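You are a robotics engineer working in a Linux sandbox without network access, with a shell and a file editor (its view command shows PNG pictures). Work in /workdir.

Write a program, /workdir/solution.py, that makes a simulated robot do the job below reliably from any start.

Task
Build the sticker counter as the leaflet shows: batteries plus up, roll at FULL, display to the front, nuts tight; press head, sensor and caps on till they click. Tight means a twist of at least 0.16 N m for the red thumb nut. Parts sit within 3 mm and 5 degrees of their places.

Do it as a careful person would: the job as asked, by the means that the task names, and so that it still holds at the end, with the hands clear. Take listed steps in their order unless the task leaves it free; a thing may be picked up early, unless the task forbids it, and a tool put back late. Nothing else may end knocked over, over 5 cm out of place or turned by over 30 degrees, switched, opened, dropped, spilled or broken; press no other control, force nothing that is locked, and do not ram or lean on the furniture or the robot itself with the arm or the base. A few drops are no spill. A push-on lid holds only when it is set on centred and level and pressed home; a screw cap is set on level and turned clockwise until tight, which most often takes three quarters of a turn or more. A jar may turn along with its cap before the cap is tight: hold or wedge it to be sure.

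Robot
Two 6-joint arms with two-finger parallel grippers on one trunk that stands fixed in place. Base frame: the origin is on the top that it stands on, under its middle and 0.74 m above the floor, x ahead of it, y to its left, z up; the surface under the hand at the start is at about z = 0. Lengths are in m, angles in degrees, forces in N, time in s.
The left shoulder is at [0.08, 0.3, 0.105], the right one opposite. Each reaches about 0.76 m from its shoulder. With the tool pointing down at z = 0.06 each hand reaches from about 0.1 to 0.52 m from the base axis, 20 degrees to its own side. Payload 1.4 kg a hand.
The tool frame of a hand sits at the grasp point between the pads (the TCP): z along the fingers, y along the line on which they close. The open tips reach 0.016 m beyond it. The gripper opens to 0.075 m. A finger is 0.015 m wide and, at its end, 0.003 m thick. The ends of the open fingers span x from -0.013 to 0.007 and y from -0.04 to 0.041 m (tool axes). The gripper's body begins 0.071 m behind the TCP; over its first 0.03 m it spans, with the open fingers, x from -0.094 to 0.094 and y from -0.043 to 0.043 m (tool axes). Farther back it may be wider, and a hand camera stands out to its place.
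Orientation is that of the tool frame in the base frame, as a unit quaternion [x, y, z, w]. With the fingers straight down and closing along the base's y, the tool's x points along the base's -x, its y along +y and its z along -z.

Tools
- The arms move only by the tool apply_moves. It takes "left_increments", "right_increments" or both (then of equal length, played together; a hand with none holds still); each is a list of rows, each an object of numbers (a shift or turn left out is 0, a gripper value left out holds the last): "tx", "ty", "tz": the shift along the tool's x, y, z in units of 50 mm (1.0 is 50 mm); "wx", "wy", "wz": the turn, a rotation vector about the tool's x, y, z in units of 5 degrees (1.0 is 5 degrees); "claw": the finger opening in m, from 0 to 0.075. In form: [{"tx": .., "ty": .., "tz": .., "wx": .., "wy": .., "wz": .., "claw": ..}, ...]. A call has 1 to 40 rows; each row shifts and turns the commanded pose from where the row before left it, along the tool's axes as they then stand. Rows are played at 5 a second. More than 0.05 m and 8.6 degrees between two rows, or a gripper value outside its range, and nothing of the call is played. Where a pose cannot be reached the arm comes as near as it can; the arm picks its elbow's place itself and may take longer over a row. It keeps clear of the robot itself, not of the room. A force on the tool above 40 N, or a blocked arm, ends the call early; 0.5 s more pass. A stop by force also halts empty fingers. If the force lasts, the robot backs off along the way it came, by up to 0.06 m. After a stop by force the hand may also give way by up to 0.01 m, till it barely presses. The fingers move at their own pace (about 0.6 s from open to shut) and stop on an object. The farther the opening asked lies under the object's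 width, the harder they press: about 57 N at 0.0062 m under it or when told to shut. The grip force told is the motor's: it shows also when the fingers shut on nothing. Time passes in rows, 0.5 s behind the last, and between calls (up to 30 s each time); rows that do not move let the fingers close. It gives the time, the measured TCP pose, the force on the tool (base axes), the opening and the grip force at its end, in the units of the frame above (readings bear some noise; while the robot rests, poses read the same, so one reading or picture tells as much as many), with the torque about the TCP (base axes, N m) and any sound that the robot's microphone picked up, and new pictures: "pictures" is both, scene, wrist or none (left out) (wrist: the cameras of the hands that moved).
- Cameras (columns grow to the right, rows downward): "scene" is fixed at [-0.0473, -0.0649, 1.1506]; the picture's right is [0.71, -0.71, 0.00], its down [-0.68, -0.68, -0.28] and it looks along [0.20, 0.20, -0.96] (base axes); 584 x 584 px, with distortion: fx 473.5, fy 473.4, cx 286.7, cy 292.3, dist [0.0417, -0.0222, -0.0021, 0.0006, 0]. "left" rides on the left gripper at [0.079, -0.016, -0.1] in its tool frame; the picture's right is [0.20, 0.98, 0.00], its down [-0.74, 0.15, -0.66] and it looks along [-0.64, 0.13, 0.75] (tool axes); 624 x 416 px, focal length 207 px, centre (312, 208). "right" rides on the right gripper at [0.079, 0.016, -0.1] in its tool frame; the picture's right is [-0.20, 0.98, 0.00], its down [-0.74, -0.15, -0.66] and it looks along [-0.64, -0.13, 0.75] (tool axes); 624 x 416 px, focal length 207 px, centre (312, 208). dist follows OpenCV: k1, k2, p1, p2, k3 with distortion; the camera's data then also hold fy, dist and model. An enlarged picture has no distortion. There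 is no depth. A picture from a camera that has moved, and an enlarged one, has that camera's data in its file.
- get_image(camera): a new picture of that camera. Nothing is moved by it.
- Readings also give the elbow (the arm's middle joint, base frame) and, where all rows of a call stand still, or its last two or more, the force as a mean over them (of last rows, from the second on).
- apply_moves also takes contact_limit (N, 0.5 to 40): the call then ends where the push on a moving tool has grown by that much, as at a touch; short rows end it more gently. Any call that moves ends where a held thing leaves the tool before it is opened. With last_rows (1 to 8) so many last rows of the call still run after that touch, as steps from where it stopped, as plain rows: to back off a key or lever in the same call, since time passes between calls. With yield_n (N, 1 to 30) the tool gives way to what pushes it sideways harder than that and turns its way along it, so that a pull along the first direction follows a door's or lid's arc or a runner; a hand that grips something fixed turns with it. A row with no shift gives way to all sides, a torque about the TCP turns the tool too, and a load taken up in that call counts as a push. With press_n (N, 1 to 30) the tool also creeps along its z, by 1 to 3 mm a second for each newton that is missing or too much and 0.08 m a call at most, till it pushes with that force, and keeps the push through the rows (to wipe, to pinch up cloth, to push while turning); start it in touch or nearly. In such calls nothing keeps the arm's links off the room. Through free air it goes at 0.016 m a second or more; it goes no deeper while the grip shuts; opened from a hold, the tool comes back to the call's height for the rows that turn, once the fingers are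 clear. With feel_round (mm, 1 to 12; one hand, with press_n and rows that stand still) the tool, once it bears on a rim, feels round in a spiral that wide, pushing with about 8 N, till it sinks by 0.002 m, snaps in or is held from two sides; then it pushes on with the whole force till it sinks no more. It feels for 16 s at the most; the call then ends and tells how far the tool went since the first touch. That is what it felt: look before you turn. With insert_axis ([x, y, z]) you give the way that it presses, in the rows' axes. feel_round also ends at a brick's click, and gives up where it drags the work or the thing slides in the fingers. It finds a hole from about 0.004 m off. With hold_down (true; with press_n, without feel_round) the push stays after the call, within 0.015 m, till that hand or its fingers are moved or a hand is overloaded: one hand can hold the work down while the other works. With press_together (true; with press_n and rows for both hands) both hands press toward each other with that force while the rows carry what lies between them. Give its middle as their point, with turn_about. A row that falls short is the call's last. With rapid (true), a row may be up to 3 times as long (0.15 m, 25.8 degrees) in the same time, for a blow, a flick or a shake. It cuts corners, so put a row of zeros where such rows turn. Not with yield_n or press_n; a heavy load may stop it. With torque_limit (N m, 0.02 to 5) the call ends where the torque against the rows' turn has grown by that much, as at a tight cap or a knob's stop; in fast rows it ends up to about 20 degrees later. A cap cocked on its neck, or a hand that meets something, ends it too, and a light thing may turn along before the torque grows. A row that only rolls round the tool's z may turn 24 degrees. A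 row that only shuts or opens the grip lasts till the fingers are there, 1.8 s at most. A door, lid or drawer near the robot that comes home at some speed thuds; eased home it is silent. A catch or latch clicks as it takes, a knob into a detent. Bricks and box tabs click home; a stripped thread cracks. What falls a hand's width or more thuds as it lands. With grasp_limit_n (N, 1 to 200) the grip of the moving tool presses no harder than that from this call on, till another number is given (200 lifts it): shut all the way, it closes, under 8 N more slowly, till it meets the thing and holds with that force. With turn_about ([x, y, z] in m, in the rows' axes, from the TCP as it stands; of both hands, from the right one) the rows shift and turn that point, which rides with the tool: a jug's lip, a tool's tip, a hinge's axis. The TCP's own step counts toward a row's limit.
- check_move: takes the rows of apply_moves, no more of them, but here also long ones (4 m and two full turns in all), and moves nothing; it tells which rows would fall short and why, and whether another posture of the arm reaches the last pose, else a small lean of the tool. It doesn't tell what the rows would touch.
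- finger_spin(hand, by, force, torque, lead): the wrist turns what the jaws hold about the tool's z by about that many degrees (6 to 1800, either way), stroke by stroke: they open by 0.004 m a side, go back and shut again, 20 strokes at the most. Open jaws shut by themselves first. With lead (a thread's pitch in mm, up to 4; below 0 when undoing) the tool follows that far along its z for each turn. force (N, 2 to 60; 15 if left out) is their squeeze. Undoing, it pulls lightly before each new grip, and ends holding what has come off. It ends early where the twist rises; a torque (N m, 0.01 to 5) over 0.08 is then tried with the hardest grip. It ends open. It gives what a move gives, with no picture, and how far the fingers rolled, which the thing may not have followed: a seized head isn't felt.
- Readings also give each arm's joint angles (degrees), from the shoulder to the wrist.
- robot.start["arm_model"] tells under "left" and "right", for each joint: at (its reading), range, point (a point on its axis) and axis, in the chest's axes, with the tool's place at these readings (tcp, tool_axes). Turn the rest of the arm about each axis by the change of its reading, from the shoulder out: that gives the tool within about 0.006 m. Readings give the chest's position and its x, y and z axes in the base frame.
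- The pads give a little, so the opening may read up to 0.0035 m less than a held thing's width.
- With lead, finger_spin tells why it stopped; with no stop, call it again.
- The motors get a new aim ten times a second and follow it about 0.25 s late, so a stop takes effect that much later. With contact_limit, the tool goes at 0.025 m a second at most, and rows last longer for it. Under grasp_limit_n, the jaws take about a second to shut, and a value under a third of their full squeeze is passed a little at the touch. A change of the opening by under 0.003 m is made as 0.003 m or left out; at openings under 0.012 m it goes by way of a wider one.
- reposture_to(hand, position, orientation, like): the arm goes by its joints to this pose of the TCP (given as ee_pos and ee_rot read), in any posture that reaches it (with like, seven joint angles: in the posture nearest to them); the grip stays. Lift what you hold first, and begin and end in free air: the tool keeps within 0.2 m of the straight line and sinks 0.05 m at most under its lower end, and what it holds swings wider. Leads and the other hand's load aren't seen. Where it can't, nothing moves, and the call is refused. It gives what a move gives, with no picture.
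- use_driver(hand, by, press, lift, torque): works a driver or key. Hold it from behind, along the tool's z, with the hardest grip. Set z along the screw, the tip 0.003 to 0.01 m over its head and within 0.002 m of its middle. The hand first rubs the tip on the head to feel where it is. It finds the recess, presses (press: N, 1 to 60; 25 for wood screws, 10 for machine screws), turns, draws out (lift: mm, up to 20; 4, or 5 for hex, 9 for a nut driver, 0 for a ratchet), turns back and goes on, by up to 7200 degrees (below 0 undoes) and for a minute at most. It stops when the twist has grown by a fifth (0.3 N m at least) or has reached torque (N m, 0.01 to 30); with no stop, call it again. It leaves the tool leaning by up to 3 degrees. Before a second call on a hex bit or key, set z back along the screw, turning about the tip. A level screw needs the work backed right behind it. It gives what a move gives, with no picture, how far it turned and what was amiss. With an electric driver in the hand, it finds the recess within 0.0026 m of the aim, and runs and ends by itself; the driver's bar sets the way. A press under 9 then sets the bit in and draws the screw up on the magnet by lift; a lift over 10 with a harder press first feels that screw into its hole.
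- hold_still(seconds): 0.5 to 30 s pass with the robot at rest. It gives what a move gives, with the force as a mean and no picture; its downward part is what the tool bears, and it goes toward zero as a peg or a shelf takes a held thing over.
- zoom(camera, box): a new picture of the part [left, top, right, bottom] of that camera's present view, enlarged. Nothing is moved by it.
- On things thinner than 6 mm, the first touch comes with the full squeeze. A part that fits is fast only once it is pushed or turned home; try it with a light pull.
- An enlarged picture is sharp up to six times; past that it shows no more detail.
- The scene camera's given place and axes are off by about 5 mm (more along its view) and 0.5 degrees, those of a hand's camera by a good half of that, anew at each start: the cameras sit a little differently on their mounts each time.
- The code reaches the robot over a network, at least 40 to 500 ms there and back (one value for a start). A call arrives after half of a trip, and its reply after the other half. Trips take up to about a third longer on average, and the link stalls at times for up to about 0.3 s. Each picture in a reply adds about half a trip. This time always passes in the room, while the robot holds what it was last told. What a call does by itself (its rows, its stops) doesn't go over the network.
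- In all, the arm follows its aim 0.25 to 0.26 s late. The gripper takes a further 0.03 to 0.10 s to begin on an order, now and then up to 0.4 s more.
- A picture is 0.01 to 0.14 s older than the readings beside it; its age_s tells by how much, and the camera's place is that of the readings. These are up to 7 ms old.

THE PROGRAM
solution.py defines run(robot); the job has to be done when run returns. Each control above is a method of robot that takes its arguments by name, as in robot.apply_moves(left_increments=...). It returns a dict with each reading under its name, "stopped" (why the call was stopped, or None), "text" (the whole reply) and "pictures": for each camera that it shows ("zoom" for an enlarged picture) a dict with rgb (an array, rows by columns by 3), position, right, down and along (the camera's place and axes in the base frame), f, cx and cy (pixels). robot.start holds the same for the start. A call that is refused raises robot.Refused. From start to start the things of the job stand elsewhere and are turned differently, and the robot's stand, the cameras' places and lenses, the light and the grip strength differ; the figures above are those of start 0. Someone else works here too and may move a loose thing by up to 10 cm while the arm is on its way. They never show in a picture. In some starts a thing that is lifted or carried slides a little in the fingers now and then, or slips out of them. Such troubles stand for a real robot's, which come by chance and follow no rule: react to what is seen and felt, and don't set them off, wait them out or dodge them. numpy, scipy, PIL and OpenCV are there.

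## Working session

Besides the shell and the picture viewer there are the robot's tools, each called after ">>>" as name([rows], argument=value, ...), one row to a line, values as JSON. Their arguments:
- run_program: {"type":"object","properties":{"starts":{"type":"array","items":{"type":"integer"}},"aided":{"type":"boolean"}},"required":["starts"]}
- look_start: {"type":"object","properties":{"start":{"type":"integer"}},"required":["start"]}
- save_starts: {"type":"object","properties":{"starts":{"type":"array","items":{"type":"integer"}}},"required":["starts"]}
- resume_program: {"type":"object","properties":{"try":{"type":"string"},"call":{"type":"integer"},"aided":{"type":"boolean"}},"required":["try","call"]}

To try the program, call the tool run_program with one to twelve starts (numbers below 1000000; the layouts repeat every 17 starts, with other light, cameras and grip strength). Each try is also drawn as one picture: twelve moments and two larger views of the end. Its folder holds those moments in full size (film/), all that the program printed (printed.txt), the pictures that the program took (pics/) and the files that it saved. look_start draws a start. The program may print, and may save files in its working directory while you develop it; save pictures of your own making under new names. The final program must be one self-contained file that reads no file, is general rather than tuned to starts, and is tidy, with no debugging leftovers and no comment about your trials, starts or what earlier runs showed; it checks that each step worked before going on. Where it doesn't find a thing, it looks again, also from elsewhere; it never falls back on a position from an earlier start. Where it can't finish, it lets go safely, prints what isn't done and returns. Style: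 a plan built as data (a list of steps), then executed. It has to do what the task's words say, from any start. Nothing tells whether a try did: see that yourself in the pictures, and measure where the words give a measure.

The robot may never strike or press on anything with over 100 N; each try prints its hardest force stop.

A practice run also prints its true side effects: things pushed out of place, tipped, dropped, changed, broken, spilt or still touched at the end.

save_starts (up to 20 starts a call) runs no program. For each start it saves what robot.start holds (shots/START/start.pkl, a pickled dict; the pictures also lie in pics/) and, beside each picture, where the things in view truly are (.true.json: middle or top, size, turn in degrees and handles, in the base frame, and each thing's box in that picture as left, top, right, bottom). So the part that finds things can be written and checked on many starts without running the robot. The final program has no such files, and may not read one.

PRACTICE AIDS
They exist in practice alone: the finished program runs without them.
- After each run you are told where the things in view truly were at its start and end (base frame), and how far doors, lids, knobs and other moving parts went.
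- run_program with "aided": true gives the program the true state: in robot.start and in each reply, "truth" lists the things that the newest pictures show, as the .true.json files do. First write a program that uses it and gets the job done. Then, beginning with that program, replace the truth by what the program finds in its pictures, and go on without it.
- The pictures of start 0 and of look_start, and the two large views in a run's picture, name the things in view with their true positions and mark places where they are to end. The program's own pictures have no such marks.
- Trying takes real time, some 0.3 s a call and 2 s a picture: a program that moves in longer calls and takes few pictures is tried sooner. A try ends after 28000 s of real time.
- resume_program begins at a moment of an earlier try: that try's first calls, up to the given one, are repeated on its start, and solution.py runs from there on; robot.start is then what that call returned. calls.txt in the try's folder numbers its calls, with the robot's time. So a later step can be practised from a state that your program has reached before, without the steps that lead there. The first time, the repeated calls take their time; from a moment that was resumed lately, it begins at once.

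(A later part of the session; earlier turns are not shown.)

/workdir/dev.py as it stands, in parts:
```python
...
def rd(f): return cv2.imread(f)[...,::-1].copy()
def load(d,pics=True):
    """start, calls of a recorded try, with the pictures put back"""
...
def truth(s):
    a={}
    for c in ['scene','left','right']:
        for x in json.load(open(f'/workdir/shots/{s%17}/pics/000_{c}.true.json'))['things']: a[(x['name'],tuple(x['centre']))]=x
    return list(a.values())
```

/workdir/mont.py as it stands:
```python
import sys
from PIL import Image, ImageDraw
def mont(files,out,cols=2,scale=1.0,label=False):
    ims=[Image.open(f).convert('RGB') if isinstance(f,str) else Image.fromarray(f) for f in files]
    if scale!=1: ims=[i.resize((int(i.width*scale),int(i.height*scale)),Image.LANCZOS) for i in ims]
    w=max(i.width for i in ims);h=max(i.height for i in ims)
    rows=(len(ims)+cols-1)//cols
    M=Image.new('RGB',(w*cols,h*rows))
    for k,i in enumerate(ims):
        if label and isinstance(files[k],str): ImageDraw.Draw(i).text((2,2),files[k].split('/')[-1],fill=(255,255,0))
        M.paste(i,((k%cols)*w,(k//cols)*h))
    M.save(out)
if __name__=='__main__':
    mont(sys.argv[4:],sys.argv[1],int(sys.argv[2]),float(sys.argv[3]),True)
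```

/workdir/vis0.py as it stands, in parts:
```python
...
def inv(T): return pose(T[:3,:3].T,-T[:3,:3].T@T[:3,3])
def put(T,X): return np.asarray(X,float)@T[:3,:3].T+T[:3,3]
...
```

View /workdir/start0/pics/000_scene.png

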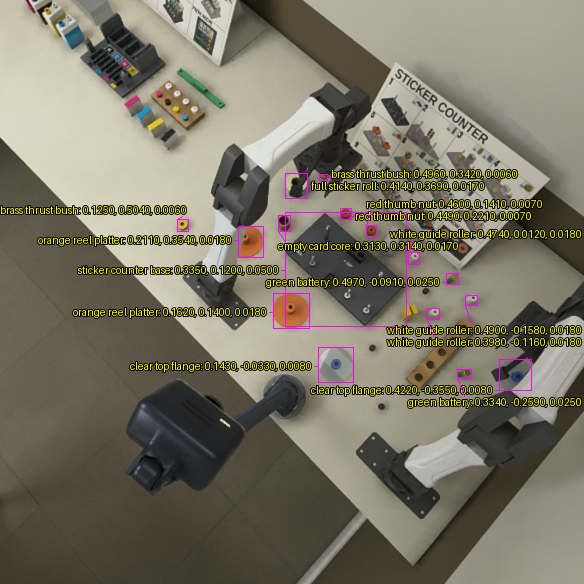

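```bash
cd /workdir && ls v | head -80; ls runs; ls runs/006_start0/pics | head -70; cat solution.py | sed -n 30,75p
```

```text
a.png
b.png
c.png
002_start0
003_start0
004_start2
004_start8
005_start12
005_start16
005_start4
005_start5
006_start0
006_start1
006_start10
006_start11
006_start14
006_start15
006_start2
006_start3
006_start6
006_start7
006_start8
006_start9
000_left.json
000_left.png
000_right.json
000_right.png
000_scene.json
000_scene.png
008_zoom.json
008_zoom.png
011_zoom.json
011_zoom.png
013_zoom.json
013_zoom.png
015_zoom.json
015_zoom.png
016_left.json
016_left.png
017_zoom.json
017_zoom.png
018_zoom.json
018_zoom.png
021_left.json
021_left.png
022_zoom.json
022_zoom.png
023_zoom.json
023_zoom.png
025_left.json
025_left.png
026_zoom.json
026_zoom.png
027_zoom.json
027_zoom.png
029_left.json
029_left.png
030_zoom.json
030_zoom.png
031_zoom.json
031_zoom.png
034_left.json
034_left.png
035_zoom.json
035_zoom.png
036_zoom.json
036_zoom.png
038_left.json
038_left.png
039_zoom.json
039_zoom.png
040_zoom.json
040_zoom.png
043_left.json
043_left.png
044_zoom.json
044_zoom.png
045_zoom.json
045_zoom.png
050_zoom.json
050_zoom.png
052_zoom.json
052_zoom.png
055_zoom.json
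055_zoom.png
057_zoom.json
057_zoom.png
058_right.json
058_right.png
059_zoom.json
059_zoom.png
060_zoom.json
060_zoom.png
    def go(s,h,p,R=None,step=0.03,claw=None,still=0,tag='',**kw):
        p0,R0=s.cmd[h]; R=R0 if R is None else R; p=np.array(p,float)
        w=Rot.from_matrix(R0.T@R).as_rotvec()
        n=max(1,int(np.ceil(max(np.linalg.norm(p-p0)/step,np.degrees(np.linalg.norm(w))/8))))
        rows=[];Rk=R0
        for k in range(n):
            t=Rk.T@(p-p0)/n/0.05; a=np.degrees(w)/n/5
            rows.append(dict(tx=t[0],ty=t[1],tz=t[2],wx=a[0],wy=a[1],wz=a[2])); Rk=Rk@rot(w/n)
        rows=[{k:float(v) for k,v in r.items()} for r in rows]+[{'tx':0.0} for _ in range(still)]
        if claw is not None: rows[0]['claw']=claw
        r=s.r.apply_moves(**{h+'_increments':rows},**kw)
        s.last.update(r); s.cmd[h]=(p,R)
        pm,Rm=s.pose(h)
        note(tag,h,'t',r['t'],'cmd',p,'err mm',np.round((pm-p)*1000,1),'deg',np.round(np.degrees(Rot.from_matrix(Rm@R.T).as_rotvec()),2),'F',r[h+'_ft_force'],'w',r[h+'_width'],r['stopped'])
        return r
    def snap(s,cam,box=None,tag=''):
        r=s.r.zoom(camera=cam,box=box) if box else s.r.get_image(camera=cam)
        p=list(r['pictures'].values())[0]
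        s.log.append(dict(tag=tag,cam=cam,box=box,pic=p,read={k:v for k,v in s.last.items() if k not in('pictures','truth')}))
        return r
    def save(s): pickle.dump(s.log,open('log.pkl','wb'))
LOOKS=[(.26,.30,.16,75,0),(.30,.30,.155,20,0),(.40,.29,.16,15,15),(.38,.17,.155,-15,15),(.27,.24,.16,-35,0),(.26,.07,.16,-55,8),(.22,.20,.16,-95,0)]
def run(robot):
    x=X(robot)
    for h in SIDE:
        k=SIDE[h]
        p,R=x.cmd[h]; x.go(h,p*[1,1,0]+[0,0,.145],R@rot([0,-.1,0]))
        x.go(h,[.26,.3*k,.16],tool_rot(0,0))
    for h in SIDE:
        k=SIDE[h]
        for i,(a,b,z,yaw,lean) in enumerate(LOOKS):
            x.go(h,[a,b*k,z],tool_rot(yaw*k,lean),still=1,step=.04,claw=0.0 if i else .075)
            if i==0:
                for w in (.075,.04,.015,0.0):
                    x.go(h,x.cmd[h][0],claw=w,still=3)
                    robot.zoom(camera=h,box=[225,150,399,266])
            robot.get_image(camera=h)
            robot.zoom(camera=h,box=[0,0,360,240]);robot.zoom(camera=h,box=[264,0,624,240])
        x.go(h,[.22,.3*k,.16],tool_rot(0,0))
    robot.get_image(camera='scene')

# ---- development recorder ----
import pickle as _pk, traceback as _tb
np.set_printoptions(precision=2, suppress=True, linewidth=200)
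_LOG = []
_NOTES = []
```

```bash
cd /workdir && d=runs/006_start0/pics; python3 mont.py v/a.png 3 1 $(ls $d/*_left.png | sed -n 2,7p) $(ls $d/*_right.png | sed -n 3,8p); python3 -c "
import cv2;print(cv2.imread('v/a.png').shape)"; cat start0/pics/000_scene.true.json 2>/dev/null | head -c 1500; cat shots/0/pics/000_left.true.json | head -c 1500
```

```text
(1664, 1872, 3)
{"time_s": 0.0, "things": [{"name": "sticker counter base", "centre": [0.335, 0.12, 0.05], "size": [0.28, 0.15, 0.1], "yaw": -90.0, "tilt": 0, "foot_top_z": [0.0, 0.1], "box": [0, 0, 295, 128]}, {"name": "brass thrust bush", "centre": [0.496, 0.342, 0.006], "size": [0.028, 0.027, 0.012], "yaw": 122.0, "tilt": 0, "foot_top_z": [0.0, 0.012], "box": [312, 189, 332, 209]}, {"name": "orange reel platter", "centre": [0.211, 0.354, 0.018], "size": [0.09, 0.088, 0.036], "yaw": 152.0, "tilt": 0, "foot_top_z": [0.0, 0.036]}, {"name": "clear top flange", "centre": [0.143, -0.033, 0.008], "size": [0.084, 0.082, 0.015], "yaw": -82.0, "tilt": 0, "foot_top_z": [0.0, 0.015]}, {"name": "brass thrust bush", "centre": [0.125, 0.504, 0.006], "size": [0.028, 0.027, 0.012], "yaw": -61.0, "tilt": 0, "foot_top_z": [0.0, 0.012]}, {"name": "orange reel platter", "centre": [0.162, 0.14, 0.018], "size": [0.09, 0.088, 0.036], "yaw": 57.0, "tilt": 0, "foot_top_z": [0.0, 0.036]}, {"name": "clear top flange", "centre": [0.422, -0.355, 0.008], "size": [0.084, 0.082, 0.015], "yaw": 110.0, "tilt": 0, "foot_top_z": [0.0, 0.015]}, {"name": "full sticker roll", "centre": [0.414, 0.369, 0.017], "size": [0.058, 0.057, 0.034], "yaw": 142.0, "tilt": 0, "foot_top_z": [0.0, 0.034], "box": [340, 127, 398, 187]}, {"name": "empty card core", "centre": [0.313, 0.314, 0.017], "size": [0.032, 0.032, 0.034], "yaw": -179.0, "tilt": 0, "foot_top_z": [0.0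, 0.034], "box": [339, 0, 388, 57]}, {"name": "white guide roller", "centre
```

View /workdir/v/a.png

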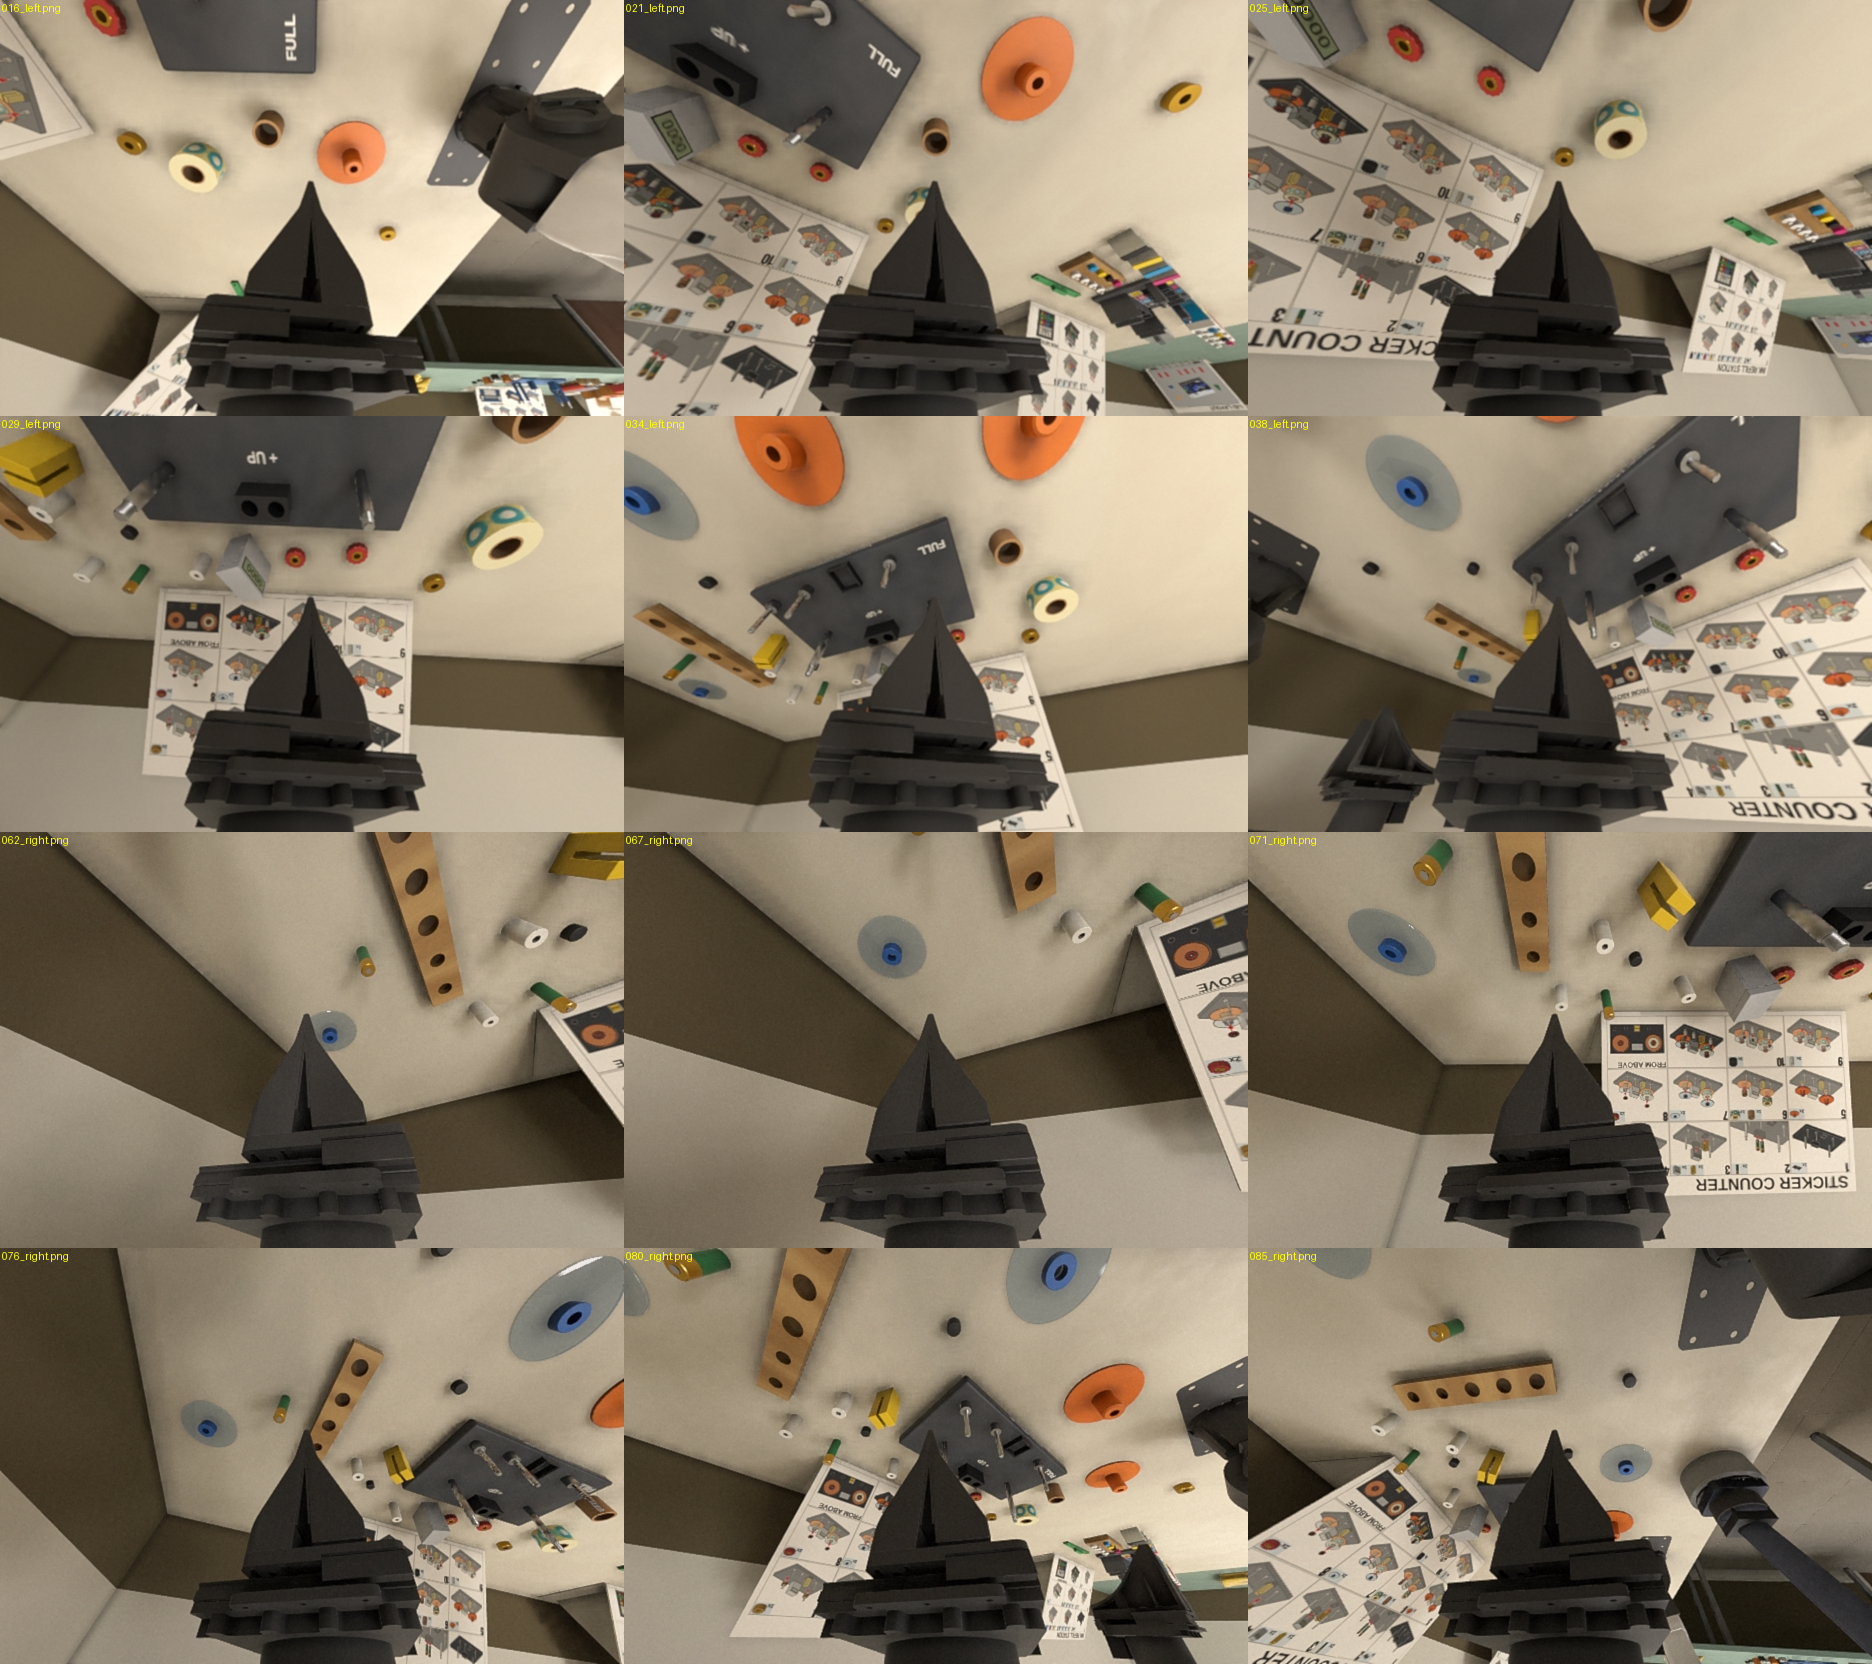

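```bash
cd /workdir && d=runs/006_start0/pics; python3 mont.py v/a.png 2 1 $d/008_zoom.png $d/011_zoom.png $d/013_zoom.png $d/015_zoom.png; cat $d/008_zoom.json; python3 - <<'E'
from dev import *
for s in range(17):
    b=[t for t in truth(s) if 'base' in t['name']][0]
    c=np.array(b['centre'][:2]);a=np.radians(b['yaw']);R=np.array([[np.cos(a),-np.sin(a)],[np.sin(a),np.cos(a)]])
    d=lambda p:[round(float(np.linalg.norm(c+R@np.array(p)/1000-[.06,k*.3])),3) for k in(1,-1)]
    print(s,c,b['yaw'],'sp',d((-85,22)),d((85,22)),'hold',d((0,42)),'sock',d((0,-54)),'pins',d((-62,-54)),d((58,-54)),d((116,-50)))
E
```

```text
{"position": [0.2546, 0.2209, 0.2591], "right": [-0.9979, 0.0656, -0.0031], "down": [0.0474, 0.7515, 0.658], "along": [0.0455, 0.6565, -0.753], "f": 743.0, "cx": 312.0, "cy": 208.0, "age_s": 0.016}0 [0.34 0.12] -90.0 sp [0.312, 0.586] [0.398, 0.448] hold [0.365, 0.526] sock [0.285, 0.475] pins [0.251, 0.53] [0.325, 0.424] [0.372, 0.378]
1 [0.34 0.13] -89.0 sp [0.317, 0.596] [0.401, 0.46] hold [0.369, 0.538] sock [0.288, 0.484] pins [0.255, 0.539] [0.327, 0.435] [0.374, 0.39]
2 [0.29 0.08] 0.0 sp [0.25, 0.424] [0.376, 0.509] hold [0.295, 0.478] sock [0.362, 0.397] pins [0.326, 0.364] [0.402, 0.433] [0.443, 0.477]
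3 [0.34 0.12] -90.0 sp [0.312, 0.586] [0.398, 0.448] hold [0.365, 0.526] sock [0.285, 0.475] pins [0.251, 0.53] [0.325, 0.424] [0.372, 0.378]
4 [0.34 0.01] -93.0 sp [0.367, 0.497] [0.478, 0.37] hold [0.433, 0.443] sock [0.364, 0.384] pins [0.319, 0.438] [0.409, 0.337] [0.46, 0.296]
5 [0.33 0.04] -88.0 sp [0.34, 0.511] [0.456, 0.388] hold [0.408, 0.46] sock [0.343, 0.398] pins [0.296, 0.45] [0.39, 0.352] [0.443, 0.313]
6 [0.34 0.12] -90.0 sp [0.313, 0.589] [0.398, 0.451] hold [0.365, 0.53] sock [0.285, 0.478] pins [0.251, 0.534] [0.324, 0.428] [0.371, 0.382]
7 [ 0.23 -0.03] 2.0 sp [0.321, 0.302] [0.396, 0.389] hold [0.332, 0.355] sock [0.419, 0.276] pins [0.4, 0.241] [0.444, 0.317] [0.472, 0.364]
8 [ 0.35 -0.25] -89.0 sp [0.56, 0.342] [0.708, 0.318] hold [0.643, 0.339] sock [0.6, 0.244] pins [0.543, 0.263] [0.654, 0.24] [0.71, 0.254]
9 [ 0.34 -0.18] -89.0 sp [0.499, 0.366] [0.643, 0.308] hold [0.58, 0.346] sock [0.534, 0.258] pins [0.478, 0.29] [0.587, 0.238] [0.642, 0.235]
10 [ 0.34 -0.18] -90.0 sp [0.494, 0.361] [0.638, 0.299] hold [0.575, 0.339] sock [0.528, 0.251] pins [0.473, 0.286] [0.582, 0.23] [0.637, 0.225]
11 [ 0.35 -0.18] -92.0 sp [0.506, 0.374] [0.645, 0.31] hold [0.585, 0.351] sock [0.534, 0.264] pins [0.48, 0.299] [0.585, 0.241] [0.64, 0.235]
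12 [ 0.33 -0.01] -89.0 sp [0.368, 0.472] [0.493, 0.356] hold [0.44, 0.424] sock [0.38, 0.359] pins [0.33, 0.409] [0.429, 0.315] [0.482, 0.28]
13 [0.35 0.13] -90.0 sp [0.329, 0.601] [0.409, 0.466] hold [0.379, 0.543] sock [0.297, 0.489] pins [0.266, 0.544] [0.335, 0.44] [0.38, 0.395]
14 [0.33 0.11] -82.0 sp [0.302, 0.57] [0.411, 0.448] hold [0.366, 0.52] sock [0.297, 0.457] pins [0.252, 0.508] [0.343, 0.412] [0.395, 0.373]
15 [ 0.34 -0.18] -90.0 sp [0.494, 0.361] [0.638, 0.299] hold [0.575, 0.339] sock [0.528, 0.251] pins [0.473, 0.286] [0.582, 0.23] [0.637, 0.225]
16 [0.28 0.  ] 2.0 sp [0.306, 0.348] [0.404, 0.445] hold [0.332, 0.407] sock [0.412, 0.331] pins [0.385, 0.292] [0.443, 0.373] [0.477, 0.421]
```

View /workdir/v/a.png

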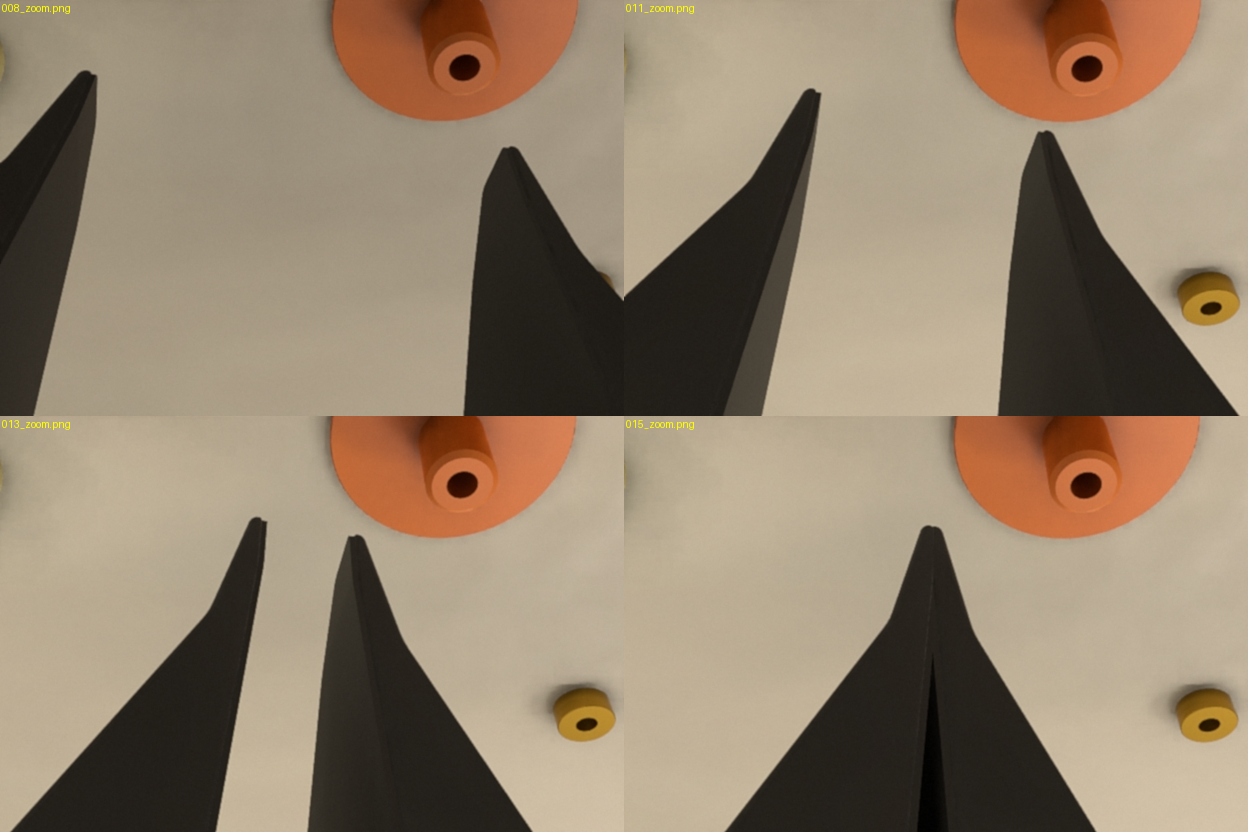

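```bash
cd /workdir && cat > f1.py <<'E'
from dev import *
from vis0 import *
from scipy.optimize import least_squares
CAM={'left':np.array([[.20326,-.73841,-.64299,.07906],[.97912,.15268,.13419,-.01652],[-.00092,-.65684,.75403,-.09958],[0,0,0,1]])}
CAM['right']=np.diag([1,-1,1,1.])@CAM['left']@np.diag([-1,1,1,1.])
S=[]
for d in sorted(glob.glob('runs/006_*')):
    st,log=load(d);w={};cur={}
    for n,kw,r in log:
        if n=='apply_moves':
            for h in CAM: w[h]=r.get(h+'_width',w.get(h))
        if n=='zoom' and kw['box'][0]==225:
            h=kw['camera'];p=r['pictures']['zoom'];g=p['rgb'].astype(np.float32).mean(2)
            bg=cv2.dilate(g,np.ones((7,7)));lo=cv2.erode(g,np.ones((7,7)));pts=[]
            m=(g<(bg+lo)/2)
            for axis in(1,0):
                G=g if axis else g.T;B=(bg if axis else bg.T);L=(lo if axis else lo.T);th=(B+L)/2
                a,b=G[:,:-1]-th[:,:-1],G[:,1:]-th[:,:-1]
                ok=(a*b<0)&(B[:,:-1]>110)&(L[:,:-1]<75)&(abs(a-b)>(B-L)[:,:-1]*.25)
                v,u=np.nonzero(ok);u=u+a[ok]/(a-b)[ok];pts.append(np.c_[u,v] if axis else np.c_[v,u])
            P=np.concatenate(pts);cur.setdefault(h,[]).append((w[h],(P-[p['cx']-.5,p['cy']-.5])/p['f'],p['f'],p['file']))
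    for h in cur: S.append((d,h,cur[h]))
pickle.dump(S,open('f1.pkl','wb'))
print([ (x[0],len(x[1])) for x in S[0][2]],len(S))
# tip apex: smallest v of the dark blob near the expected place
out=[]
for d,h,vs in S:
    rays=[];ys=[]
    for w,P,f,fn in vs[:3]:
        for k in(-1,1):
            e=put(inv(CAM[h]),[0,k*(w/2+.0015),.016]);e=e[:2]/e[2]
            g=rd(fn).astype(float).mean(2);m=cv2.morphologyEx((g<70).astype(np.uint8),cv2.MORPH_OPEN,np.ones((3,3)))
            n,lab=cv2.connectedComponents(m);labs=[l for l in set(lab[-3]) if l]
            ap=[]
            for l in labs:
                v,u=np.nonzero(lab==l);t=v<=v.min()+4;ap.append((np.array([u[t].mean(),v.min()])-[311.5,207.5])/f)
            ap=sorted(ap,key=lambda a:a[0])
            if len(ap)==2: rays.append(ap[k>0]);ys.append(k*(w/2+.0015))
    if len(ys)<6: continue
    def res(x): 
        X=put(inv(CAM[h]),np.array([[x[0],x[1]+y,x[2]] for y in ys]));return (X[:,:2]/X[:,2:]-np.array(rays)).ravel()*743
    r=least_squares(res,[0,0,.016]);out.append(r.x*1000);print(d[-7:],h,r.x*1000,np.std(r.fun).round(2))
out=np.array(out);print(np.median(out,0),out.mean(0),out.std(0))
E
python3 f1.py
```

```text
[(0.075, 1116), (0.0399, 1656), (0.015, 1736), (0.0, 1045)] 24
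_start0 left [ 5.81 -2.2  12.61] 0.72
_start1 left [14.03 -1.55  3.63] 13.99
start10 right [ 8.22  2.41 16.38] 0.99
_start2 left [10.68 -0.83 10.35] 0.36
_start3 left [10.75 -1.36 16.93] 7.94
_start6 left [ 5.05  0.17 18.8 ] 6.04
[ 9.45 -1.09 14.5 ] [ 9.09 -0.56 13.12] [3.1  1.51 5.09]
```

```bash
cd /workdir && cat > f2.py <<'E'
from dev import *
from vis0 import *
from scipy.optimize import least_squares
CAM={'left':np.array([[.20326,-.73841,-.64299,.07906],[.97912,.15268,.13419,-.01652],[-.00092,-.65684,.75403,-.09958],[0,0,0,1]])}
CAM['right']=np.diag([1,-1,1,1.])@CAM['left']@np.diag([-1,1,1,1.])
obs={'apex':[(-75,87,71),(75,511,147),(-40,186,89),(40,423,131),(-15,256,102),(15,358,119)],
'okink':[(-75,2,163),(75,580,252),(-40,127,182),(40,478,235),(-15,210,195),(15,404,225),(-.001,266,208),(.001,350,216)],
'bkink':[(-75,95,130),(75,483,190),(40,397,178),(15,335,168)]}
for k,o in obs.items():
    o=np.array(o,float)
    def res(x):
        X=put(inv(CAM['left']),np.c_[x[0]+0*o[:,0],x[3]+np.sign(o[:,0])*x[1]+o[:,0]/2,x[2]+0*o[:,0]]/1000);return (X[:,:2]/X[:,2:]*743+[311.5,207.5]-o[:,1:]).ravel()
    r=least_squares(res,[0,0,0,0.]);print(k,r.x,r.fun.std())
E
python3 f2.py; python3 - <<'E'
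import sys;sys.path.insert(0,'/workdir')
from dev import *
from mont import mont
S=pickle.load(open('f1.pkl','rb'))
mont([s[2][0][3] for s in S],'v/a.png',6,.45)
E
```

```text
apex [ 4.7   2.04 14.43 -1.76] 0.5653072078592932
okink [  6.86   6.83 -15.71  -2.01] 2.130397637221307
bkink [-6.39  0.16 13.36 -1.75] 0.9179788502181562
```

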